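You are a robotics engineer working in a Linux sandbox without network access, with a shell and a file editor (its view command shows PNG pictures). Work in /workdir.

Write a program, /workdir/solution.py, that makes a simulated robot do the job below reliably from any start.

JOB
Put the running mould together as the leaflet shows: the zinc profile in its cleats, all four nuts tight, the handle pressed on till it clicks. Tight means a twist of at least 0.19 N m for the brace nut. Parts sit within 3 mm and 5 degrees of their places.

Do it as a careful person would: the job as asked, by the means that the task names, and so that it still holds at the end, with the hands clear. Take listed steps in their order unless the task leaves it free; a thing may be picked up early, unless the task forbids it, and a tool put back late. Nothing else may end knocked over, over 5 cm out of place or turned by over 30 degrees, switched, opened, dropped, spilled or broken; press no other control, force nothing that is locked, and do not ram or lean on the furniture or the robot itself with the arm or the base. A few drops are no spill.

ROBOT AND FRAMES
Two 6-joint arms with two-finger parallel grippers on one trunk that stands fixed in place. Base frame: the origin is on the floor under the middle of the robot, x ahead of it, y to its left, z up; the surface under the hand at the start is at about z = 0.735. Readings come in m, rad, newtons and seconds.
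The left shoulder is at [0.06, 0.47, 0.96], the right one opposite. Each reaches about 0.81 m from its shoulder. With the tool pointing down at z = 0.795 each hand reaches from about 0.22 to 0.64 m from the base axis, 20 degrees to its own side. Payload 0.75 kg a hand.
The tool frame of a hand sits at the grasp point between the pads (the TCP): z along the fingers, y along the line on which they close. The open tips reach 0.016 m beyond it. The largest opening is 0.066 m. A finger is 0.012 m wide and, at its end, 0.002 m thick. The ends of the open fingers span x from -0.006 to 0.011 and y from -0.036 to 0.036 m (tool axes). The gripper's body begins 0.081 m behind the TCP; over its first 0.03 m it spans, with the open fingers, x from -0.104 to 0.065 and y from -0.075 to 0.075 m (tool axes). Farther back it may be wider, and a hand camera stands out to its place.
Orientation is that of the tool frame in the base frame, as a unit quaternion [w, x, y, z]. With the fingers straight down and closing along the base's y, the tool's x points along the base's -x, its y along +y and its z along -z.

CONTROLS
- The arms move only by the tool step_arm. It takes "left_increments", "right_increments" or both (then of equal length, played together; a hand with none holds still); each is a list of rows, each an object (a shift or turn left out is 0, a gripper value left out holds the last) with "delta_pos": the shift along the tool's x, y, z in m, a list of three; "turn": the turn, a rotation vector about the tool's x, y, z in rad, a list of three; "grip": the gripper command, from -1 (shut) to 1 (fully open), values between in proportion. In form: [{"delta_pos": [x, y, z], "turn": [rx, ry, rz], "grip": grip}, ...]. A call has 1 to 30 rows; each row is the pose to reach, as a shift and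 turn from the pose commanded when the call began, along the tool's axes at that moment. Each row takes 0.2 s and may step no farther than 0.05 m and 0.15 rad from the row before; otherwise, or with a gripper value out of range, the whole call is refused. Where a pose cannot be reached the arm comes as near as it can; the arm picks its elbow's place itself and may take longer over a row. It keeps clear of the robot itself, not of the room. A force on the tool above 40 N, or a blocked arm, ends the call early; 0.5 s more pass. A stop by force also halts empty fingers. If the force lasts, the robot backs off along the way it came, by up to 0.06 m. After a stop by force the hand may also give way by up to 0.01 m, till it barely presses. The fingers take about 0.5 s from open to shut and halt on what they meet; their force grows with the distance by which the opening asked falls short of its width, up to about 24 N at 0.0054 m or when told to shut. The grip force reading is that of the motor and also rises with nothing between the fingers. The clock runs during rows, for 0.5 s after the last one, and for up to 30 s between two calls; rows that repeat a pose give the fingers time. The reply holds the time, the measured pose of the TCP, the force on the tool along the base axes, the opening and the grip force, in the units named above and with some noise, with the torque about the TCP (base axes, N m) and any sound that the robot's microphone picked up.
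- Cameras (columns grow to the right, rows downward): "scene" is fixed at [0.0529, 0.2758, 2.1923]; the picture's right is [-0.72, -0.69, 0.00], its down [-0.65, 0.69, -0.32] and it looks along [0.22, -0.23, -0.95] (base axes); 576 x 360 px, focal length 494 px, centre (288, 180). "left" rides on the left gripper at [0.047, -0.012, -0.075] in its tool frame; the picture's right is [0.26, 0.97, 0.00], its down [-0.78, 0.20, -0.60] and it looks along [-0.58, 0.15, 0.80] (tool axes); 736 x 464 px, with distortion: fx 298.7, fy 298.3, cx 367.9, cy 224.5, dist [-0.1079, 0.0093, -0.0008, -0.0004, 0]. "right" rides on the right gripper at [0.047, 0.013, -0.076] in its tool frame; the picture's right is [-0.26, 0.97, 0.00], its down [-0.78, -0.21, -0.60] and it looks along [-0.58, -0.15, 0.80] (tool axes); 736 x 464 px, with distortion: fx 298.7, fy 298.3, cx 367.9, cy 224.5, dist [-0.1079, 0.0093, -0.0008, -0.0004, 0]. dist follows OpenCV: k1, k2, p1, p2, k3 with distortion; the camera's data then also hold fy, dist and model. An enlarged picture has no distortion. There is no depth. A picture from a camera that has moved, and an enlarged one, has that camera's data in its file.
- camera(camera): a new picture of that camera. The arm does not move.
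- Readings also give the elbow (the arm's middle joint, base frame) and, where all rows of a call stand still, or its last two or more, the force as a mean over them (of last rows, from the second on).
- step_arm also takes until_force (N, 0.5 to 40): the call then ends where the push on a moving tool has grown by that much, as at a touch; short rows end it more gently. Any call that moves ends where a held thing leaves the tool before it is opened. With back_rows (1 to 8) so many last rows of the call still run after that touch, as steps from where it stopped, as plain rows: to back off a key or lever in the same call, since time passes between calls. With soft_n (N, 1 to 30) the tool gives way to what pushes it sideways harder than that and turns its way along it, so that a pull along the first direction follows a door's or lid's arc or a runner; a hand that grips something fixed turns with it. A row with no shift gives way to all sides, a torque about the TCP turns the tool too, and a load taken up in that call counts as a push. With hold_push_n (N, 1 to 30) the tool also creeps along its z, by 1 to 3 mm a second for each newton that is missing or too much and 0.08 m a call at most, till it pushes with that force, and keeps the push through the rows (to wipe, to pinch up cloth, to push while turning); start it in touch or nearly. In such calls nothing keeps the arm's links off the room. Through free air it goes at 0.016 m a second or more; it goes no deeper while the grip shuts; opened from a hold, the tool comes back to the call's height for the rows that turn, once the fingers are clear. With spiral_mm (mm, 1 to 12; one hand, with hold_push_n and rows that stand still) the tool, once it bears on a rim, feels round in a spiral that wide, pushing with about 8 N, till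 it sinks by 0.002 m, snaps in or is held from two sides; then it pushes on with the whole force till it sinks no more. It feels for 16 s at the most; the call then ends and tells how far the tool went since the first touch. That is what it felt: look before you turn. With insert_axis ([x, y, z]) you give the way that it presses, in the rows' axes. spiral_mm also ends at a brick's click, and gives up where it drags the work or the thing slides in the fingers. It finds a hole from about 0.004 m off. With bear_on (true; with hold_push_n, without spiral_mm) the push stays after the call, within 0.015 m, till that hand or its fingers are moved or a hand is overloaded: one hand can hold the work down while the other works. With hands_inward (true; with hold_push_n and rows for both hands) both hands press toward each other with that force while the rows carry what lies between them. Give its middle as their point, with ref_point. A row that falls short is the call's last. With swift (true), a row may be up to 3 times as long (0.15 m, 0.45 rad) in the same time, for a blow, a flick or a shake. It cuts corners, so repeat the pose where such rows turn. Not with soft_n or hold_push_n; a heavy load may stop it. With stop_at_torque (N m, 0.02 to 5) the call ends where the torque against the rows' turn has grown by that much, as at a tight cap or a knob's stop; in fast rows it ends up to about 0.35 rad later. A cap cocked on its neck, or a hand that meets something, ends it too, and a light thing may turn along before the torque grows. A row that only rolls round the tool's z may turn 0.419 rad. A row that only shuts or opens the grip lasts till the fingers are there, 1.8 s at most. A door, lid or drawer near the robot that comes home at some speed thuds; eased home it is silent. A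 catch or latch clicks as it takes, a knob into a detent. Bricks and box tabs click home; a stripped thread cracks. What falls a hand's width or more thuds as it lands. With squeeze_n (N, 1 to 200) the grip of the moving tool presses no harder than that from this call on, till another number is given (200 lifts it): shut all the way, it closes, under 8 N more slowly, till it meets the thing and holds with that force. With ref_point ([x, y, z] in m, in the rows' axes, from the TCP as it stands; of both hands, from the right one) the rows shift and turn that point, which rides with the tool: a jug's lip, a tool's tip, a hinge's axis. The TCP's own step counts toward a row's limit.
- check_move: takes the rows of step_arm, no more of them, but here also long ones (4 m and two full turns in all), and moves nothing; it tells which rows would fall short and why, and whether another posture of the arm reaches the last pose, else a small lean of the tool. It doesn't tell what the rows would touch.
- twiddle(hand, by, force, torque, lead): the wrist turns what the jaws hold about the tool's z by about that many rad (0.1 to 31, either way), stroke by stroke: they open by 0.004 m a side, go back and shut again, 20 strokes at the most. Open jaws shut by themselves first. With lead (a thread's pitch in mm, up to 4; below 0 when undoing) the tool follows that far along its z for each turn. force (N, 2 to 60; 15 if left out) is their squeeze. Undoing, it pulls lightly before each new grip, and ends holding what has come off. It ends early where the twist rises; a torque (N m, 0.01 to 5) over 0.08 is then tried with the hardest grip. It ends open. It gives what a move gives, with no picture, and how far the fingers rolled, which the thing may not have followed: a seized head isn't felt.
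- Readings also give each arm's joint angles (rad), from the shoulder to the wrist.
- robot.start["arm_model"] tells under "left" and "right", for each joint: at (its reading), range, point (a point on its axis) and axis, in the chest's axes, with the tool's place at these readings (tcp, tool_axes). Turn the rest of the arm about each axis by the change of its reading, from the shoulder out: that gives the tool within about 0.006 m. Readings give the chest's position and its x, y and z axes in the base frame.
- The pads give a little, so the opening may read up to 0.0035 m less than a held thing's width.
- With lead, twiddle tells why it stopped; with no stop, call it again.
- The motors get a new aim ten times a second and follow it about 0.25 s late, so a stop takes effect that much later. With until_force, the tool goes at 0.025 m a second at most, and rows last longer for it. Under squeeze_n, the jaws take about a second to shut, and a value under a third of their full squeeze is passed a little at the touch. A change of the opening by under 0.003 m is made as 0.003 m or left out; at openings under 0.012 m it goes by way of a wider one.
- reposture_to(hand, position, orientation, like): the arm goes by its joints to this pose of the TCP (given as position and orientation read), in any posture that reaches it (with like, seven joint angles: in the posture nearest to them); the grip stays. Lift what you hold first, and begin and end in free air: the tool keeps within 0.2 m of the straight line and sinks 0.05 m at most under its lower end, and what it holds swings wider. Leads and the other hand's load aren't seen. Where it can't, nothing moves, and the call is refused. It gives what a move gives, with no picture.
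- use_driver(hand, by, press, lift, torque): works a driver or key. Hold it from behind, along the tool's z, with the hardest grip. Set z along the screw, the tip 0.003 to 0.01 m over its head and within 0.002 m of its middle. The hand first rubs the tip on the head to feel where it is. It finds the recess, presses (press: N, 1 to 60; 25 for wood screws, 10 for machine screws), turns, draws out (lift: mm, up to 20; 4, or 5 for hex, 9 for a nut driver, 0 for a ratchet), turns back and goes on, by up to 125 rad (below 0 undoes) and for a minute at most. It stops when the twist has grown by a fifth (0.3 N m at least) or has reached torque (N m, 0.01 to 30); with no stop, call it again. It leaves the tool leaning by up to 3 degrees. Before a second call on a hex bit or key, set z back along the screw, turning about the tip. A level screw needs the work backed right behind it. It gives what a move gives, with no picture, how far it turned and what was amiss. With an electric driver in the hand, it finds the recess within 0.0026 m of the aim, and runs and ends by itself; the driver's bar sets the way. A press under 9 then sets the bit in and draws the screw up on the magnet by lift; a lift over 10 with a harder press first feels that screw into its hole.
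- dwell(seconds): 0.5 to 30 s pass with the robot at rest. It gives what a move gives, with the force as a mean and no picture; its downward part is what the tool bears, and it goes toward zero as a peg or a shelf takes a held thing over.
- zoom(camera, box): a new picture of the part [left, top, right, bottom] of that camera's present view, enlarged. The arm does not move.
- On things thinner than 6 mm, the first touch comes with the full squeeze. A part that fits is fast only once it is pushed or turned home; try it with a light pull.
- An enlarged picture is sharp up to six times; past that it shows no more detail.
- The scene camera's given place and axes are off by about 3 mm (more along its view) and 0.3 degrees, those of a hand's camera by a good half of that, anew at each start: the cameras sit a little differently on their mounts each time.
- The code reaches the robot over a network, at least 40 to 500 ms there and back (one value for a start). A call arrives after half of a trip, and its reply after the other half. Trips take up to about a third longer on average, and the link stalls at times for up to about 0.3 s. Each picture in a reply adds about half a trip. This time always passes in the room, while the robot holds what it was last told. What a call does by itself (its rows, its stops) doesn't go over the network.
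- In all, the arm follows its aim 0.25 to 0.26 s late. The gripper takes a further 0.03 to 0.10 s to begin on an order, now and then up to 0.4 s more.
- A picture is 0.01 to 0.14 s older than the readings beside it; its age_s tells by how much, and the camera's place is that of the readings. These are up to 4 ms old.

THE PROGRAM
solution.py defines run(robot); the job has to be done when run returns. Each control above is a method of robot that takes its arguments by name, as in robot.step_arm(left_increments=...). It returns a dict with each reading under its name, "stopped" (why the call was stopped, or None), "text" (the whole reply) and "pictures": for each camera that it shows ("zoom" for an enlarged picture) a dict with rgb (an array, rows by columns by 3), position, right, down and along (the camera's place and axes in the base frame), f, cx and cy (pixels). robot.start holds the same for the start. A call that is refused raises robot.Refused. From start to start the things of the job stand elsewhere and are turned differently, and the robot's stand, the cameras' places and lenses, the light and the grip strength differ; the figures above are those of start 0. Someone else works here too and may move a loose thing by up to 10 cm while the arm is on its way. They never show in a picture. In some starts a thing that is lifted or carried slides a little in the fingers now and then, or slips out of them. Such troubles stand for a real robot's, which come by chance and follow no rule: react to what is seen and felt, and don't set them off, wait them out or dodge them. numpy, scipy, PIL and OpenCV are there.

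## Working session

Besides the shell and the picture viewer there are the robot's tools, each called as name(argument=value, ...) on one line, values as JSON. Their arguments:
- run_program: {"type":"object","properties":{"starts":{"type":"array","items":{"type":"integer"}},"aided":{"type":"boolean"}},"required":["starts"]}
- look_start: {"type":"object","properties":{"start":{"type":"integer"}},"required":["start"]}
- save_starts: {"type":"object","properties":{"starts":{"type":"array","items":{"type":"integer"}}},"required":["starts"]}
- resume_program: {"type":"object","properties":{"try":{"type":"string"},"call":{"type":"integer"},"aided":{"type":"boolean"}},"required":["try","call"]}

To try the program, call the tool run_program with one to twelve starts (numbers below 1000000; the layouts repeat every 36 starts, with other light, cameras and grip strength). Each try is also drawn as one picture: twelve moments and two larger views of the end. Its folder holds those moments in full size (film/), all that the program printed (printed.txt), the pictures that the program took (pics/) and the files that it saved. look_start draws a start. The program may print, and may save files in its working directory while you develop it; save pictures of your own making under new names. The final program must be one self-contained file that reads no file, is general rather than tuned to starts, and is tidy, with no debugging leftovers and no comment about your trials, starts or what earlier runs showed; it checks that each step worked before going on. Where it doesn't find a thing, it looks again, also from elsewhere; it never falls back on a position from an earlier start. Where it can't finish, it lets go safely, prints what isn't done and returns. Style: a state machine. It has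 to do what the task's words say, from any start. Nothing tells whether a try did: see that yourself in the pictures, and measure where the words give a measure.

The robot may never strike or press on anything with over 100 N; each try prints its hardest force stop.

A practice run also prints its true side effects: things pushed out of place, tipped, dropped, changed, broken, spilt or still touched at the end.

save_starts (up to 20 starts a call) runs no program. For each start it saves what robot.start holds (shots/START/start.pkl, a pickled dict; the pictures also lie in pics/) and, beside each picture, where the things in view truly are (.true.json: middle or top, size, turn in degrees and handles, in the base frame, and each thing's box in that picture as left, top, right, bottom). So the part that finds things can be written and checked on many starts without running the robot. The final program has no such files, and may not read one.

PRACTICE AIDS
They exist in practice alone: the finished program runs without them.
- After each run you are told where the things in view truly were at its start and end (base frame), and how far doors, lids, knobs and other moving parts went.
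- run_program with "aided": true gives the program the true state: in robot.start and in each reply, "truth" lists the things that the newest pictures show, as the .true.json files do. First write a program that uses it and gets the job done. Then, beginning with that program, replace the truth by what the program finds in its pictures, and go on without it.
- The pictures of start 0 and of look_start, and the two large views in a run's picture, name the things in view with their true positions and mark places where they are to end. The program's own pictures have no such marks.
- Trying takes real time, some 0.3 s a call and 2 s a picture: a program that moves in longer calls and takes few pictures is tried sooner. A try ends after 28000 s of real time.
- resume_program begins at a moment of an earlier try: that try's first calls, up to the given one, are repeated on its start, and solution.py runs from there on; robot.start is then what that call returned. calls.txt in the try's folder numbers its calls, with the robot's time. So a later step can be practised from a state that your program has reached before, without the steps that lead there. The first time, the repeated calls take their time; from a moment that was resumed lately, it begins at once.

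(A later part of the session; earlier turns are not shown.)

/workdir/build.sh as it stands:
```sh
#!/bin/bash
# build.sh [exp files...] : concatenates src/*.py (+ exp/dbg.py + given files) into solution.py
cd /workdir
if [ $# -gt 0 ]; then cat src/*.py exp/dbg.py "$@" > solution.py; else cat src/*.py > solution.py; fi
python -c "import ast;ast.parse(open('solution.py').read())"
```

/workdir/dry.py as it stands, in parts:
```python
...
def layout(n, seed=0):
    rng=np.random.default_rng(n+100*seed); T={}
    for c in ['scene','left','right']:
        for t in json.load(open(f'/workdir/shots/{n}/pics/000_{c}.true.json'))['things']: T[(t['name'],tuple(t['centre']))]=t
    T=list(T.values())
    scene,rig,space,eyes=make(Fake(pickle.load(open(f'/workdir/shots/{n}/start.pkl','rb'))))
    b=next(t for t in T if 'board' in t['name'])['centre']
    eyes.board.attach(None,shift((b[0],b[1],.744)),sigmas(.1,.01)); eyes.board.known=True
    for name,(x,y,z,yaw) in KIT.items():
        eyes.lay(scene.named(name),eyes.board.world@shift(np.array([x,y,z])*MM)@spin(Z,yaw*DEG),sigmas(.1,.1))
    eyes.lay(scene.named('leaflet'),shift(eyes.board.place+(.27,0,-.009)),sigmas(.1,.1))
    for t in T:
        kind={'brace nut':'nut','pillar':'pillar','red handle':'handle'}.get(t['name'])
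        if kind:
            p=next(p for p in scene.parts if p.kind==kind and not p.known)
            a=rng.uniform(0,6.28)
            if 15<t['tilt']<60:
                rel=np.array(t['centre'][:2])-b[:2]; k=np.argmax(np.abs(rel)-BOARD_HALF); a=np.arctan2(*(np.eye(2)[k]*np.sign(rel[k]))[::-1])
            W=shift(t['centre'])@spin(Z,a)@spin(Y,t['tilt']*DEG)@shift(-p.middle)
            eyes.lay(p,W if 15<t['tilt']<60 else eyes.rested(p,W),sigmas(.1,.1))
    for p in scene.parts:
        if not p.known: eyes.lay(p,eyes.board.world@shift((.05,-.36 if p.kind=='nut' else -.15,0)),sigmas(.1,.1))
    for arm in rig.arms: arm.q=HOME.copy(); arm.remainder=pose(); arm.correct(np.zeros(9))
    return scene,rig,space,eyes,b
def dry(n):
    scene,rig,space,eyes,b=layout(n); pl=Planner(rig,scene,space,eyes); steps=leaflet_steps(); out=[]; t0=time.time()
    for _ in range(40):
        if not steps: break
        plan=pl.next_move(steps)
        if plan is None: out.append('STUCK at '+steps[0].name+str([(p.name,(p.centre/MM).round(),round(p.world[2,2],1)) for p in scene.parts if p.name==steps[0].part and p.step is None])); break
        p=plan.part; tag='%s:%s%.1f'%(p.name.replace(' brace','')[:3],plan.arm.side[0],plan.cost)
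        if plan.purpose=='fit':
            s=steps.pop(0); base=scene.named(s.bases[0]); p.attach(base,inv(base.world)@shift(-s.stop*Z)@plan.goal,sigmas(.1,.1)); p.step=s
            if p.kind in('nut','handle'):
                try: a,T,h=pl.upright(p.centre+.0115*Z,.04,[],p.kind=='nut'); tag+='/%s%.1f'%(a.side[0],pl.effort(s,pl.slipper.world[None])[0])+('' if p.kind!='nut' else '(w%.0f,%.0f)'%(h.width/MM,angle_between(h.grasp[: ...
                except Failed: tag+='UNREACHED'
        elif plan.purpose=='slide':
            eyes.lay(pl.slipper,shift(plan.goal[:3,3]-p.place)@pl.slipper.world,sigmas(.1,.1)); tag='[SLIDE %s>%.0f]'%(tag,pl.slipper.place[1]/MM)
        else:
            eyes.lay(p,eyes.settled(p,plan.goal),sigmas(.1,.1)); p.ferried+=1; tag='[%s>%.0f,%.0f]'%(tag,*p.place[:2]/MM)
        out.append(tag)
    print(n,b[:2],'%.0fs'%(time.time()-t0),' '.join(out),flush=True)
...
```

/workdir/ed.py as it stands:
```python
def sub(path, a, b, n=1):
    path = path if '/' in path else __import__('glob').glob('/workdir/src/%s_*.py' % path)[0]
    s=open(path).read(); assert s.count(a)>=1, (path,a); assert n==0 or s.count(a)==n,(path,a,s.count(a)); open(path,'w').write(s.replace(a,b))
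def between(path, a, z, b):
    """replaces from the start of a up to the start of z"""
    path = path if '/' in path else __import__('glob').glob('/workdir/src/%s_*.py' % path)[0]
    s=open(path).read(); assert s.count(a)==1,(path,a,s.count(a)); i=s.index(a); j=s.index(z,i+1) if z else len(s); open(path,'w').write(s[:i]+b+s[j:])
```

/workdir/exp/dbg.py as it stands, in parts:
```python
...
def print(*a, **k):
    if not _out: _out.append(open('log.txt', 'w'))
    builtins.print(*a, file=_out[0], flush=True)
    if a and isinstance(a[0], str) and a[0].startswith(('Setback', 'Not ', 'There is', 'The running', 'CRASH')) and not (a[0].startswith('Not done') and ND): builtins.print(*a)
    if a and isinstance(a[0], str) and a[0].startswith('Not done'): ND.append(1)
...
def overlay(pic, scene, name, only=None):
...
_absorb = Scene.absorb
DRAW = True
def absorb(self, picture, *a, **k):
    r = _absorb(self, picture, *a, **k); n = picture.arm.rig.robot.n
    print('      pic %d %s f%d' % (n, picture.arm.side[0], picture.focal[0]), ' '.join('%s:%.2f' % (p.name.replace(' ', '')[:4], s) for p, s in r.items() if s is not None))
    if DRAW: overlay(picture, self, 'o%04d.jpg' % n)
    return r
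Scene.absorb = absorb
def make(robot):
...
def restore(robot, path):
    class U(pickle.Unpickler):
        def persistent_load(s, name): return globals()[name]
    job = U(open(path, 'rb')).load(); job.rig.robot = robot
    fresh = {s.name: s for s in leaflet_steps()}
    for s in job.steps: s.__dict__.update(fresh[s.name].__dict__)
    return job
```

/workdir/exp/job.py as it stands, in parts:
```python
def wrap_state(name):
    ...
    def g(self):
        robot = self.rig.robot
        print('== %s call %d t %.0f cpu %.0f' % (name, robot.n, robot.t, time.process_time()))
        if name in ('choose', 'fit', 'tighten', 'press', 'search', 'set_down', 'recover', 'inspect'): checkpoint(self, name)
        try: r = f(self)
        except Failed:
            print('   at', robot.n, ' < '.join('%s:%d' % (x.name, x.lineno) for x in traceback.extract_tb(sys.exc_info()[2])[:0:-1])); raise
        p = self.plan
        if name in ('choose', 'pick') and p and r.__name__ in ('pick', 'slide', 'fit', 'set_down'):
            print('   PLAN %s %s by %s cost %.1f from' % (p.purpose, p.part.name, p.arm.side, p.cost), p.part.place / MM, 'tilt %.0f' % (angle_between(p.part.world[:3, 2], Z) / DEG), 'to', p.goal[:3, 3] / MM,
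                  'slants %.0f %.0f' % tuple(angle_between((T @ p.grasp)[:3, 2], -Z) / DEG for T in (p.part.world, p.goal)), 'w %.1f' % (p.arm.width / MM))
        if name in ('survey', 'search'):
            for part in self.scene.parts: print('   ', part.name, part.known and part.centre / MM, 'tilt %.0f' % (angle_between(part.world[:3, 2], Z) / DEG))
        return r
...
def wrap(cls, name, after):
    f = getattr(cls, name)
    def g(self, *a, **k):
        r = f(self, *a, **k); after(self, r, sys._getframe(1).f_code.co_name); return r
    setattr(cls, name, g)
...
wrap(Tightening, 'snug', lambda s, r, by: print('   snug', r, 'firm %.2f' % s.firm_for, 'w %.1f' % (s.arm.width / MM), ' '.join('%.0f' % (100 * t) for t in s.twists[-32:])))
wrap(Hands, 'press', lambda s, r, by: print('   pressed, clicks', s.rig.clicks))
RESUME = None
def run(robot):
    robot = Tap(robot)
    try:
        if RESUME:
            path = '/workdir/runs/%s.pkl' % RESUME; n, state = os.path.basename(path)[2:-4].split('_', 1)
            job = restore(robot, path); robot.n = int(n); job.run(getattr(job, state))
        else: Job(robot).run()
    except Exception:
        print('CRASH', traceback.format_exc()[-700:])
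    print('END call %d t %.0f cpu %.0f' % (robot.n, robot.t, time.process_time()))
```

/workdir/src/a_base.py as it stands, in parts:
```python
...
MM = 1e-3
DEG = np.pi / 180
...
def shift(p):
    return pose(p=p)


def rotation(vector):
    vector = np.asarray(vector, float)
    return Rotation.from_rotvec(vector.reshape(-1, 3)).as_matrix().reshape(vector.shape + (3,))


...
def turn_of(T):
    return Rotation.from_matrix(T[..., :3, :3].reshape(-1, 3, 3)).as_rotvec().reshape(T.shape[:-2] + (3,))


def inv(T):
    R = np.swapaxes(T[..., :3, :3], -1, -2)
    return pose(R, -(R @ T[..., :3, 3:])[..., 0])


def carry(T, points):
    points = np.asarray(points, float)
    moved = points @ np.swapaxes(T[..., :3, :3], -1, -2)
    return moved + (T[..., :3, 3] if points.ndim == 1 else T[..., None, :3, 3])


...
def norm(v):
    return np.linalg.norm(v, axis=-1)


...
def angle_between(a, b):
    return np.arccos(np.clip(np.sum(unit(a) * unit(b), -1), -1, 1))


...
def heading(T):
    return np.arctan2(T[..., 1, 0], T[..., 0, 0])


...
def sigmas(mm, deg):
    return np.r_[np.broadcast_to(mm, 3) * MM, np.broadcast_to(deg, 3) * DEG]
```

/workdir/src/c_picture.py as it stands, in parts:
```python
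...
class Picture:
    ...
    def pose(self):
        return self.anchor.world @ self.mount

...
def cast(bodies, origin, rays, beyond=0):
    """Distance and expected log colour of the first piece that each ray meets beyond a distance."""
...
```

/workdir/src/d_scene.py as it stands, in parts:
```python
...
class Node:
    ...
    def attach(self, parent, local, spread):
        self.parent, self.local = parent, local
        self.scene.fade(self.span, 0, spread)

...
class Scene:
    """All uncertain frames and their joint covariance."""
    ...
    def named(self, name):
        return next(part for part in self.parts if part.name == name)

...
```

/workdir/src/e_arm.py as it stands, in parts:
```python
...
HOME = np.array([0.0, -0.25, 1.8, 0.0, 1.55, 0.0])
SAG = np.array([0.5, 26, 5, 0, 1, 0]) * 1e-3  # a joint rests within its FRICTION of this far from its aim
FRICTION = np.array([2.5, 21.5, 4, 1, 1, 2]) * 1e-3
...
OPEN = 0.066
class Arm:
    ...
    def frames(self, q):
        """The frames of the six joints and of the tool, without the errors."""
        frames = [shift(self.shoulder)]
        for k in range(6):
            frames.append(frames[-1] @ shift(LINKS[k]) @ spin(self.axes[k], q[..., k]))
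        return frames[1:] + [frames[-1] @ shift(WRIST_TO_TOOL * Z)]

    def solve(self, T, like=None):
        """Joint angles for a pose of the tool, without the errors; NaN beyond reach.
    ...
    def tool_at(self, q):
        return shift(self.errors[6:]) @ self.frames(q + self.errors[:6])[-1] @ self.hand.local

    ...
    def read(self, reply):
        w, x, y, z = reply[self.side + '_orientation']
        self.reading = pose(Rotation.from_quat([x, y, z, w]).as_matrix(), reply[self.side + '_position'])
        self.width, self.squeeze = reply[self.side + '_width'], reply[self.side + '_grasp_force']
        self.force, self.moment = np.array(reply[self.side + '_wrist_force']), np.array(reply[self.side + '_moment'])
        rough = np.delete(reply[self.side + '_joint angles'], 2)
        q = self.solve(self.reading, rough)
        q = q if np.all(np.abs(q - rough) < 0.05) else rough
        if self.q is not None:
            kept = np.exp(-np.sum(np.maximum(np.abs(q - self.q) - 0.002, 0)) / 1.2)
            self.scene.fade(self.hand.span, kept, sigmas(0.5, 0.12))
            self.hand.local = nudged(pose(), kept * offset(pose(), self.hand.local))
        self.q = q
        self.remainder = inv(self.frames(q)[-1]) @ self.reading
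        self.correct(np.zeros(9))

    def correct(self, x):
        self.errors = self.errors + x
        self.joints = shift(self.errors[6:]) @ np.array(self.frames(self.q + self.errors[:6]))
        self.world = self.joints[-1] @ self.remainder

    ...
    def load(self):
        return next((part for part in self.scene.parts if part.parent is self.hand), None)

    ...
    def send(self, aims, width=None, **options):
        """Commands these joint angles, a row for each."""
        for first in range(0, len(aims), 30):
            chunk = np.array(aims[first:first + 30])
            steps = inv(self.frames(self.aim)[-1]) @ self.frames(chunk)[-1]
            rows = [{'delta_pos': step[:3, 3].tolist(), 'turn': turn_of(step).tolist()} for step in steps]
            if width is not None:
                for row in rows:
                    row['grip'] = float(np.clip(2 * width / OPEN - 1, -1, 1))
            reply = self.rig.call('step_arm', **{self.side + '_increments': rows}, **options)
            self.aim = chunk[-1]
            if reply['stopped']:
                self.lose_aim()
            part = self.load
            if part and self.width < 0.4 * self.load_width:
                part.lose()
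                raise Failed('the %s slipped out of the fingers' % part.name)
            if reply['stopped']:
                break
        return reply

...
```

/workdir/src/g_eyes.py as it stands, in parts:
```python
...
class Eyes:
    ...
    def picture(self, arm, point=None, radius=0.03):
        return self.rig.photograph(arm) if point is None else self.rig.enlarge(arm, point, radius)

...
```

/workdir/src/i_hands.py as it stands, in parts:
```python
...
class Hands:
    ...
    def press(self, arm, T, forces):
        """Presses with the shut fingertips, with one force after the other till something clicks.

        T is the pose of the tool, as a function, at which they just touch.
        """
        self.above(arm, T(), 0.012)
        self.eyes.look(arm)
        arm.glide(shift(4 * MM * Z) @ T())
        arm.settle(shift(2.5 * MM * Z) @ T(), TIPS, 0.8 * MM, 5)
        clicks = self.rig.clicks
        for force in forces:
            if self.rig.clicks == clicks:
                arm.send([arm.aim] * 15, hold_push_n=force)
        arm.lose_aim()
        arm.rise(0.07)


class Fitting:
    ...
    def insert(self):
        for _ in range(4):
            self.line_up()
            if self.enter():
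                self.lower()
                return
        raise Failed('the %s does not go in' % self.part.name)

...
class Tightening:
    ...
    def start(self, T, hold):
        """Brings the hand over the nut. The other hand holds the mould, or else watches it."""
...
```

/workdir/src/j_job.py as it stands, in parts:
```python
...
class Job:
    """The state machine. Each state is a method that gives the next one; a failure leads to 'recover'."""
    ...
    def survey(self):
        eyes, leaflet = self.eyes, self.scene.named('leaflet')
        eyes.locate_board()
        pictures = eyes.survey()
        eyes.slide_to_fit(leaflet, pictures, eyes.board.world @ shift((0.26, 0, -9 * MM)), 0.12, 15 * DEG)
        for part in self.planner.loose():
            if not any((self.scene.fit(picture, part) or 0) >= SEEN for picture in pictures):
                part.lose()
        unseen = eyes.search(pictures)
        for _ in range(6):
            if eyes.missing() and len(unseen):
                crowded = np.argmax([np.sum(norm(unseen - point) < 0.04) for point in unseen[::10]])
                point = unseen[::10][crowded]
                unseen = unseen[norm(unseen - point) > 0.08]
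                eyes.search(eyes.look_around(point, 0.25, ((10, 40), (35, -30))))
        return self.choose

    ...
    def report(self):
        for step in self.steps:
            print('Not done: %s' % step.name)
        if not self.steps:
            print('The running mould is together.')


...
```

```bash
cd /workdir && python - <<'EOF'
from ed import *
between('exp/dbg.py', "def absorb(self, picture", "Scene.absorb = absorb", '''_frames = []
def freeze(scene, picture):
    idx = lambda o: None if o is None else scene.members.index(o)
    return dict(cov=scene.covariance.astype(np.float32), n=picture.arm.rig.robot.n, side=picture.arm.side,
                nodes=[(idx(m.parent), m.local, getattr(m, 'known', None)) if isinstance(m, Node) else (m.errors, m.q, m.remainder, m.width, m.shoulder, m.lens_place) for m in scene.members],
                pic={k: getattr(picture, k) for k in ('size', 'focal', 'centre', 'lens', 'mount')})
def absorb(self, picture, *a, **k):
    robot = picture.arm.rig.robot; n = robot.n
    if not _frames: _frames.append(open('frames.pkl', 'wb'))
    pickle.dump(freeze(self, picture), _frames[0]); _frames[0].flush()
    r = _absorb(self, picture, *a, **k)
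    print('      pic %d %s f%d' % (n, picture.arm.side[0], picture.focal[0]), ' '.join('%s:%.2f' % (p.name.replace(' ', '')[:4], s) for p, s in r.items() if s is not None))
    sl = self.named('slipper')
    for t in robot.truth:
        if t['name'] == 'slipper' and sl.known and not sl.held:
            d = (heading(sl.world) / DEG - 90 - t['yaw'] + 90) % 180 - 90
            if abs(d) > 3.5: print('   [%d] YAWOFF %.1f' % (n, d))
    if DRAW: overlay(picture, self, 'o%04d.jpg' % n)
    return r
''')
sub('exp/job.py', "print('END call %d t %.0f cpu %.0f' % (robot.n, robot.t, time.process_time()))", "import resource; print('END call %d t %.0f cpu %.0f mem %d' % (robot.n, robot.t, time.process_time(), resource.getrusage(0).ru_maxrss / 1000))")
sub('exp/job.py', "wrap(Hands, 'press'", "wrap(Planner, 'upright', lambda s, r, by: print('   upright', r[0].side, r[2] and 'hold w%.0f slant %.0f cost %.1f' % (r[2].width / MM, angle_between(r[2].grasp[:3, 2], -Z) / DEG, r[2].cost)))\nwrap(Hands, 'close_on', lambda s, r, by: print('   closed', by, s.rig.robot.n, ' '.join('%.1f' % (a.width / MM) for a in s.rig.arms)))\nwrap(Eyes, 'has_colour', lambda s, r, by: r or print('   NOCOLOUR', s.rig.robot.n))\nwrap(Hands, 'press'")
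sub('exp/job.py', "if name in ('choose', 'fit', 'tighten', 'press', 'search', 'set_down', 'recover', 'inspect')", "if name in ('choose', 'fit', 'check', 'tighten', 'press', 'search', 'set_down', 'recover', 'inspect')")
sub('exp/dbg.py', "    fresh = {", "    job.planner.holding = {}\n    fresh = {")
EOF
./build.sh exp/job.py; ls runs/026_start6/*.pkl | tr '\n' ' '; sed -i "s/^RESUME = .*/RESUME = '026_start6\/cp$(ls runs/026_start6 | grep _choose | sed 's/cp//;s/_choose.pkl//' | sort -n | sed -n 8p)_choose'/" exp/job.py; grep "^RESUME" exp/job.py; grep -n "Done: the short" -A3 runs/026_start6/log.txt
```

```text
runs/026_start6/cp1024_tighten.pkl runs/026_start6/cp107_choose.pkl runs/026_start6/cp117_set_down.pkl runs/026_start6/cp1196_choose.pkl runs/026_start6/cp1206_fit.pkl runs/026_start6/cp1227_tighten.pkl runs/026_start6/cp129_choose.pkl runs/026_start6/cp1364_choose.pkl runs/026_start6/cp1378_fit.pkl runs/026_start6/cp1426_tighten.pkl runs/026_start6/cp143_fit.pkl runs/026_start6/cp1568_choose.pkl runs/026_start6/cp1581_fit.pkl runs/026_start6/cp1625_press.pkl runs/026_start6/cp1639_choose.pkl runs/026_start6/cp1639_inspect.pkl runs/026_start6/cp200_choose.pkl runs/026_start6/cp214_fit.pkl runs/026_start6/cp319_choose.pkl runs/026_start6/cp332_fit.pkl runs/026_start6/cp380_choose.pkl runs/026_start6/cp392_fit.pkl runs/026_start6/cp461_choose.pkl runs/026_start6/cp476_fit.pkl runs/026_start6/cp517_choose.pkl runs/026_start6/cp527_fit.pkl runs/026_start6/cp561_choose.pkl runs/026_start6/cp572_fit.pkl runs/026_start6/cp600_tighten.pkl runs/026_start6/cp723_choose.pkl runs/026_start6/cp733_fit.pkl runs/026_start6/cp84_choose.pkl runs/026_start6/cp928_recover.pkl runs/026_start6/cp930_choose.pkl runs/026_start6/cp930_fit.pkl runs/026_start6/cp96_set_down.pkl RESUME =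 '026_start6/cp517_choose'
437:Done: the short brace on its studs
438-== choose call 561 t 662 cpu 137
439-   PLAN fit nut by left cost 0.2 from [488.4 274.9 744.4] tilt 0 to [404.5  80.8 845.2] slants 0 0 w 34.3
440-== pick call 561 t 662 cpu 140
```

```bash
cd /workdir && sed -i "s/^RESUME = .*/RESUME = None/" exp/job.py && cat > sim.py <<'EOF'
# logic test with a kinematic stand-in for the robot; the belief is the truth.  sim.py [-v] starts...
import sys
ARGS=sys.argv[1:]; __name__='sim'
exec(open('/workdir/dry.py').read())
import traceback
class Stand:
    class Refused(Exception): pass
    def __init__(s,start): s.start=start; s.n=0; s.t=0; s.hook=None
    def bind(s,job):
        s.job=job; s.arms={a.side:a for a in job.rig.arms}
        s.aim={k:a.aim.copy() for k,a in s.arms.items()}; s.q={k:a.q.copy() for k,a in s.arms.items()}; s.w={k:OPEN for k in s.arms}; s.text=''; s.worst=(1,'')
    def reply(s,**more):
        s.n+=1; o=dict(stopped=None,text=s.text,time=s.t,**more); s.text=''
        for k,a in s.arms.items():
            T=a.frames(s.q[k])[-1]
            o.update({k+'_position':T[:3,3],k+'_orientation':np.roll(Rotation.from_matrix(T[:3,:3]).as_quat(),1),k+'_width':s.w[k],k+'_grasp_force':0,
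                k+'_wrist_force':np.zeros(3),k+'_moment':np.array([0,0,.35]),k+'_joint angles':np.insert(s.q[k],2,0)})
        return o
    def move(s,k,aim):
        s.aim[k]=aim; s.q[k]=np.clip(s.q[k],aim+SAG-FRICTION,aim+SAG+FRICTION)
    def step_arm(s,left_increments=None,right_increments=None,**kw):
        k='left' if left_increments else 'right'; a=s.arms[k]; T0=a.frames(s.aim[k])[-1]; last=T0
        for r in left_increments or right_increments:
            T=T0@pose(rotation(r['turn']),r['delta_pos']); d=inv(last)@T; last=T; s.t+=.2
            roll=norm(turn_of(d)[:2])<1e-6 and norm(d[:3,3])<1e-6
            if norm(d[:3,3])>.05 or norm(turn_of(d))>(.419 if roll else .15): raise s.Refused('row too long')
            q=a.solve(T,s.aim[k] if abs(s.aim[k][4])>.3 else None)
            if abs(s.aim[k][4])<=.3: q=min((a.solve(T,np.full(6,v)) for v in(1,-1)),key=lambda q:np.abs(q-s.aim[k]).max())
            if np.isnan(q).any(): raise Exception('unreachable row')
            s.move(k,q)
            if 'grip' in r:
                w=(r['grip']+1)/2*OPEN
                if w<s.w[k] and not a.load:
                    T=a.tool_at(s.q[k]); bodies=[p.body for p in s.job.scene.parts if p.known]
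                    hits=[cast(bodies,carry(T,np.array([.0025,sg*s.w[k]/2,.011])),-sg*T[None,:3,1])[0][0] for sg in(1,-1)]
                    w=max(w,s.w[k]-sum(hits)-.001) if np.isfinite(hits).all() else w
                s.w[k]=w
        if 'hold_push_n' in kw: s.text='heard: snap'
        if s.hook: s.hook(s,k)
        return s.reply()
    def reposture_to(s,hand,position,orientation,like):
        s.move(hand,np.delete(like,2)); return s.reply()
    def camera(s,camera):
        a=s.arms[camera]; T=a.reading@shift(a.lens_place)@a.view.mount; d=dict(s.start['pictures'][camera]); d.update(right=T[:3,0],down=T[:3,1],along=T[:3,2],position=T[:3,3])
        return s.reply(pictures={camera:d,'zoom':d})
    def zoom(s,camera,box): return s.camera(camera)
Scene.fit=lambda self,picture,part,least=0,alone=False: 0.9
def job_for(n,seed=0):
    robot=Stand(pickle.load(open(f'/workdir/shots/{n}/start.pkl','rb'))); job=Job(robot)
    src=layout(n,seed)[0]
    for p,o in zip(job.scene.parts,src.parts):
        p.attach(None if p.kind=='board' else job.eyes.board,o.local,sigmas(.1,.1)); p.known=True
    for arm in job.rig.arms: arm.q=HOME.copy(); arm.aim=HOME-SAG; arm.remainder=pose(); arm.correct(np.zeros(9))
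    robot.bind(job); return job,robot
def simulate(n,hook=None,seed=0):
    global print
    job,robot=job_for(n,seed); out=[]; robot.hook=hook; t0=time.time()
    def note(*a):
        if not a[0].startswith(('Done','Not done')): out.append('\n   !'+a[0]+' '+(' < '.join(x.name for x in traceback.extract_tb(sys.exc_info()[2])[:0:-1]) if sys.exc_info()[2] else '')+'\n  ')
    print=note
    def tap(name):
        f=getattr(job,name)
        def g():
            p=job.plan
            if name=='pick': out.append(('%s:%s' if p.purpose=='fit' else '[%s:%s>%.0f,%.0f]').replace('%.0f,%.0f','%.0f,%.0f'%tuple(p.goal[:2,3]/MM))%(p.part.name[:3],p.arm.side[0]))
            if name=='slide': out.append('[SLIDE>%.0f,%.0f]'%tuple(p.goal[:2,3]/MM))
            return f()
        g.__name__=name; setattr(job,name,g)
    tap('pick'); tap('slide')
    st=job.planner.upright
    def up(*a,**k):
        r=st(*a,**k); out.append('/'+r[0].side[0]+('' if not k else 'H%.0f'%(r[2].width/MM) if r[2] else 'NOHOLD')); return r
    job.planner.upright=up
    try: job.run(job.choose)
    except Exception: out.append('CRASH '+traceback.format_exc()[-900:])
    print=_p; print(n,'%.0fs'%(time.time()-t0),'calls',robot.n,' '.join(out).replace('\n   !The running mould is together. \n  ','OK'),flush=True)
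    return job
if ARGS and ARGS[0].isdigit():
    for n in ARGS: simulate(int(n))
EOF
(python sim.py 0 3 > d1.txt 2>&1 &  python sim.py 12 33 > d2.txt 2>&1; wait); cat d1.txt d2.txt
```

```text
0 53s calls 128 [sli:l>330,90] 
   !Setback in pick: the fingers did not get hold of the slipper close_on < pick < pick < g
   [sli:l>330,90] 
   !Setback in pick: the fingers did not get hold of the slipper close_on < pick < pick < g
   [sli:l>330,90] 
   !Setback in pick: the fingers did not get hold of the slipper close_on < pick < pick < g
   [sli:l>330,90] 
   !Setback in pick: the fingers did not get hold of the slipper close_on < pick < pick < g
   [sli:l>330,90] 
   !Setback in pick: the fingers did not get hold of the slipper close_on < pick < pick < g
   [sli:l>330,90] 
   !Setback in pick: the fingers did not get hold of the slipper close_on < pick < pick < g
   [sli:l>330,90] 
   !Setback in pick: the fingers did not get hold of the slipper close_on < pick < pick < g
   [sli:l>330,90] 
   !Setback in pick: the fingers did not get hold of the slipper close_on < pick < pick < g
   [sli:l>330,90] 
   !Setback in pick: the fingers did not get hold of the slipper close_on < pick < pick < g
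   [sli:l>330,90] 
   !Setback in pick: the fingers did not get hold of the slipper close_on < pick < pick < g
   [sli:l>330,90] 
   !Setback in pick: the fingers did not get hold of the slipper close_on < pick < pick < g
   [sli:l>330,90] 
   !Setback in pick: the fingers did not get hold of the slipper close_on < pick < pick < g
   [sli:l>330,90] 
   !Setback in pick: the fingers did not get hold of the slipper close_on < pick < pick < g
   [sli:l>330,90] 
   !Setback in pick: the fingers did not get hold of the slipper close_on < pick < pick < g
  
3 66s calls 128 [nut:l>470,260] 
   !Setback in pick: the fingers did not get hold of the nut close_on < pick < pick < g
   [nut:l>470,260] 
   !Setback in pick: the fingers did not get hold of the nut close_on < pick < pick < g
   [nut:l>470,260] 
   !Setback in pick: the fingers did not get hold of the nut close_on < pick < pick < g
   [nut:l>470,260] 
   !Setback in pick: the fingers did not get hold of the nut close_on < pick < pick < g
   [nut:l>470,260] 
   !Setback in pick: the fingers did not get hold of the nut close_on < pick < pick < g
   [nut:l>470,260] 
   !Setback in pick: the fingers did not get hold of the nut close_on < pick < pick < g
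   [nut:l>470,260] 
   !Setback in pick: the fingers did not get hold of the nut close_on < pick < pick < g
   [nut:l>470,260] 
   !Setback in pick: the fingers did not get hold of the nut close_on < pick < pick < g
   [nut:l>470,260] 
   !Setback in pick: the fingers did not get hold of the nut close_on < pick < pick < g
   [nut:l>470,260] 
   !Setback in pick: the fingers did not get hold of the nut close_on < pick < pick < g
   [nut:l>470,260] 
   !Setback in pick: the fingers did not get hold of the nut close_on < pick < pick < g
   [nut:l>470,260] 
   !Setback in pick: the fingers did not get hold of the nut close_on < pick < pick < g
   [nut:l>470,260] 
   !Setback in pick: the fingers did not get hold of the nut close_on < pick < pick < g
   [nut:l>470,260] 
   !Setback in pick: the fingers did not get hold of the nut close_on < pick < pick < g
  
12 42s calls 128 [pil:l>340,430] 
   !Setback in pick: the fingers did not get hold of the pillar close_on < pick < pick < g
   [pil:l>340,430] 
   !Setback in pick: the fingers did not get hold of the pillar close_on < pick < pick < g
   [pil:l>340,430] 
   !Setback in pick: the fingers did not get hold of the pillar close_on < pick < pick < g
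   [pil:l>340,430] 
   !Setback in pick: the fingers did not get hold of the pillar close_on < pick < pick < g
   [pil:l>340,430] 
   !Setback in pick: the fingers did not get hold of the pillar close_on < pick < pick < g
   [pil:l>340,430] 
   !Setback in pick: the fingers did not get hold of the pillar close_on < pick < pick < g
   [pil:l>340,430] 
   !Setback in pick: the fingers did not get hold of the pillar close_on < pick < pick < g
   [pil:l>340,430] 
   !Setback in pick: the fingers did not get hold of the pillar close_on < pick < pick < g
   [pil:l>340,430] 
   !Setback in pick: the fingers did not get hold of the pillar close_on < pick < pick < g
   [pil:l>340,430] 
   !Setback in pick: the fingers did not get hold of the pillar close_on < pick < pick < g
   [pil:l>340,430] 
   !Setback in pick: the fingers did not get hold of the pillar close_on < pick < pick < g
   [pil:l>340,430] 
   !Setback in pick: the fingers did not get hold of the pillar close_on < pick < pick < g
   [pil:l>340,430] 
   !Setback in pick: the fingers did not get hold of the pillar close_on < pick < pick < g
   [pil:l>340,430] 
   !Setback in pick: the fingers did not get hold of the pillar close_on < pick < pick < g
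  
33 66s calls 128 [nut:r>340,-480] 
   !Setback in pick: the fingers did not get hold of the nut close_on < pick < pick < g
   [nut:r>340,-480] 
   !Setback in pick: the fingers did not get hold of the nut close_on < pick < pick < g
   [nut:r>340,-480] 
   !Setback in pick: the fingers did not get hold of the nut close_on < pick < pick < g
   [nut:r>340,-480] 
   !Setback in pick: the fingers did not get hold of the nut close_on < pick < pick < g
   [nut:r>340,-480] 
   !Setback in pick: the fingers did not get hold of the nut close_on < pick < pick < g
   [nut:r>340,-480] 
   !Setback in pick: the fingers did not get hold of the nut close_on < pick < pick < g
   [nut:r>340,-480] 
   !Setback in pick: the fingers did not get hold of the nut close_on < pick < pick < g
   [nut:r>340,-480] 
   !Setback in pick: the fingers did not get hold of the nut close_on < pick < pick < g
   [nut:r>340,-480] 
   !Setback in pick: the fingers did not get hold of the nut close_on < pick < pick < g
   [nut:r>340,-480] 
   !Setback in pick: the fingers did not get hold of the nut close_on < pick < pick < g
   [nut:r>340,-480] 
   !Setback in pick: the fingers did not get hold of the nut close_on < pick < pick < g
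   [nut:r>340,-480] 
   !Setback in pick: the fingers did not get hold of the nut close_on < pick < pick < g
   [nut:r>340,-480] 
   !Setback in pick: the fingers did not get hold of the nut close_on < pick < pick < g
   [nut:r>340,-480] 
   !Setback in pick: the fingers did not get hold of the nut close_on < pick < pick < g
  
```

```bash
cd /workdir && ls && wc -l src/* && cat sim.py
```

```text
build.sh
d1.txt
d2.txt
data.pkl
dev
dry.py
dv.py
ed.py
errfit.py
exp
fing.py
fit0.pkl
geofit.pkl
geofit.py
kfit.py
lg.sh
m.png
mont.py
mv.py
pf.py
pics
rect.py
rp.py
runs
shapefit.py
shots
sim.py
small.pkl
solution.py
src
src_old3
src_old4
start0
t.py
t2.py
t3.py
tab.py
   100 src/a_base.py
   139 src/b_shapes.py
   165 src/c_picture.py
   202 src/d_scene.py
   254 src/e_arm.py
   141 src/f_space.py
   307 src/g_eyes.py
   432 src/h_plans.py
   367 src/i_hands.py
   255 src/j_job.py
  2362 total
# logic test with a kinematic stand-in for the robot; the belief is the truth.  sim.py [-v] starts...
import sys
ARGS=sys.argv[1:]; __name__='sim'
exec(open('/workdir/dry.py').read())
import traceback
class Stand:
    class Refused(Exception): pass
    def __init__(s,start): s.start=start; s.n=0; s.t=0; s.hook=None
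    def bind(s,job):
        s.job=job; s.arms={a.side:a for a in job.rig.arms}
        s.aim={k:a.aim.copy() for k,a in s.arms.items()}; s.q={k:a.q.copy() for k,a in s.arms.items()}; s.w={k:OPEN for k in s.arms}; s.text=''; s.worst=(1,'')
    def reply(s,**more):
        s.n+=1; o=dict(stopped=None,text=s.text,time=s.t,**more); s.text=''
        for k,a in s.arms.items():
            T=a.frames(s.q[k])[-1]
            o.update({k+'_position':T[:3,3],k+'_orientation':np.roll(Rotation.from_matrix(T[:3,:3]).as_quat(),1),k+'_width':s.w[k],k+'_grasp_force':0,
                k+'_wrist_force':np.zeros(3),k+'_moment':np.array([0,0,.35]),k+'_joint angles':np.insert(s.q[k],2,0)})
        return o
    def move(s,k,aim):
        s.aim[k]=aim; s.q[k]=np.clip(s.q[k],aim+SAG-FRICTION,aim+SAG+FRICTION)
    def step_arm(s,left_increments=None,right_increments=None,**kw):
        k='left' if left_increments else 'right'; a=s.arms[k]; T0=a.frames(s.aim[k])[-1]; last=T0
        for r in left_increments or right_increments:
            T=T0@pose(rotation(r['turn']),r['delta_pos']); d=inv(last)@T; last=T; s.t+=.2
            roll=norm(turn_of(d)[:2])<1e-6 and norm(d[:3,3])<1e-6
            if norm(d[:3,3])>.05 or norm(turn_of(d))>(.419 if roll else .15): raise s.Refused('row too long')
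            q=a.solve(T,s.aim[k] if abs(s.aim[k][4])>.3 else None)
            if abs(s.aim[k][4])<=.3: q=min((a.solve(T,np.full(6,v)) for v in(1,-1)),key=lambda q:np.abs(q-s.aim[k]).max())
            if np.isnan(q).any(): raise Exception('unreachable row')
            s.move(k,q)
            if 'grip' in r:
                w=(r['grip']+1)/2*OPEN
                if w<s.w[k] and not a.load:
                    T=a.tool_at(s.q[k]); bodies=[p.body for p in s.job.scene.parts if p.known]
                    hits=[cast(bodies,carry(T,np.array([.0025,sg*s.w[k]/2,.011])),-sg*T[None,:3,1])[0][0] for sg in(1,-1)]
                    w=max(w,s.w[k]-sum(hits)-.001) if np.isfinite(hits).all() else w
                s.w[k]=w
        if 'hold_push_n' in kw: s.text='heard: snap'
        if s.hook: s.hook(s,k)
        return s.reply()
    def reposture_to(s,hand,position,orientation,like):
        s.move(hand,np.delete(like,2)); return s.reply()
    def camera(s,camera):
        a=s.arms[camera]; T=a.reading@shift(a.lens_place)@a.view.mount; d=dict(s.start['pictures'][camera]); d.update(right=T[:3,0],down=T[:3,1],along=T[:3,2],position=T[:3,3])
        return s.reply(pictures={camera:d,'zoom':d})
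    def zoom(s,camera,box): return s.camera(camera)
Scene.fit=lambda self,picture,part,least=0,alone=False: 0.9
def job_for(n,seed=0):
    robot=Stand(pickle.load(open(f'/workdir/shots/{n}/start.pkl','rb'))); job=Job(robot)
    src=layout(n,seed)[0]
    for p,o in zip(job.scene.parts,src.parts):
        p.attach(None if p.kind=='board' else job.eyes.board,o.local,sigmas(.1,.1)); p.known=True
    for arm in job.rig.arms: arm.q=HOME.copy(); arm.aim=HOME-SAG; arm.remainder=pose(); arm.correct(np.zeros(9))
    robot.bind(job); return job,robot
def simulate(n,hook=None,seed=0):
    global print
    job,robot=job_for(n,seed); out=[]; robot.hook=hook; t0=time.time()
    def note(*a):
        if not a[0].startswith(('Done','Not done')): out.append('\n   !'+a[0]+' '+(' < '.join(x.name for x in traceback.extract_tb(sys.exc_info()[2])[:0:-1]) if sys.exc_info()[2] else '')+'\n  ')
    print=note
    def tap(name):
        f=getattr(job,name)
        def g():
            p=job.plan
            if name=='pick': out.append(('%s:%s' if p.purpose=='fit' else '[%s:%s>%.0f,%.0f]').replace('%.0f,%.0f','%.0f,%.0f'%tuple(p.goal[:2,3]/MM))%(p.part.name[:3],p.arm.side[0]))
            if name=='slide': out.append('[SLIDE>%.0f,%.0f]'%tuple(p.goal[:2,3]/MM))
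            return f()
        g.__name__=name; setattr(job,name,g)
    tap('pick'); tap('slide')
    st=job.planner.upright
    def up(*a,**k):
        r=st(*a,**k); out.append('/'+r[0].side[0]+('' if not k else 'H%.0f'%(r[2].width/MM) if r[2] else 'NOHOLD')); return r
    job.planner.upright=up
    try: job.run(job.choose)
    except Exception: out.append('CRASH '+traceback.format_exc()[-900:])
    print=_p; print(n,'%.0fs'%(time.time()-t0),'calls',robot.n,' '.join(out).replace('\n   !The running mould is together. \n  ','OK'),flush=True)
    return job
if ARGS and ARGS[0].isdigit():
    for n in ARGS: simulate(int(n))
```

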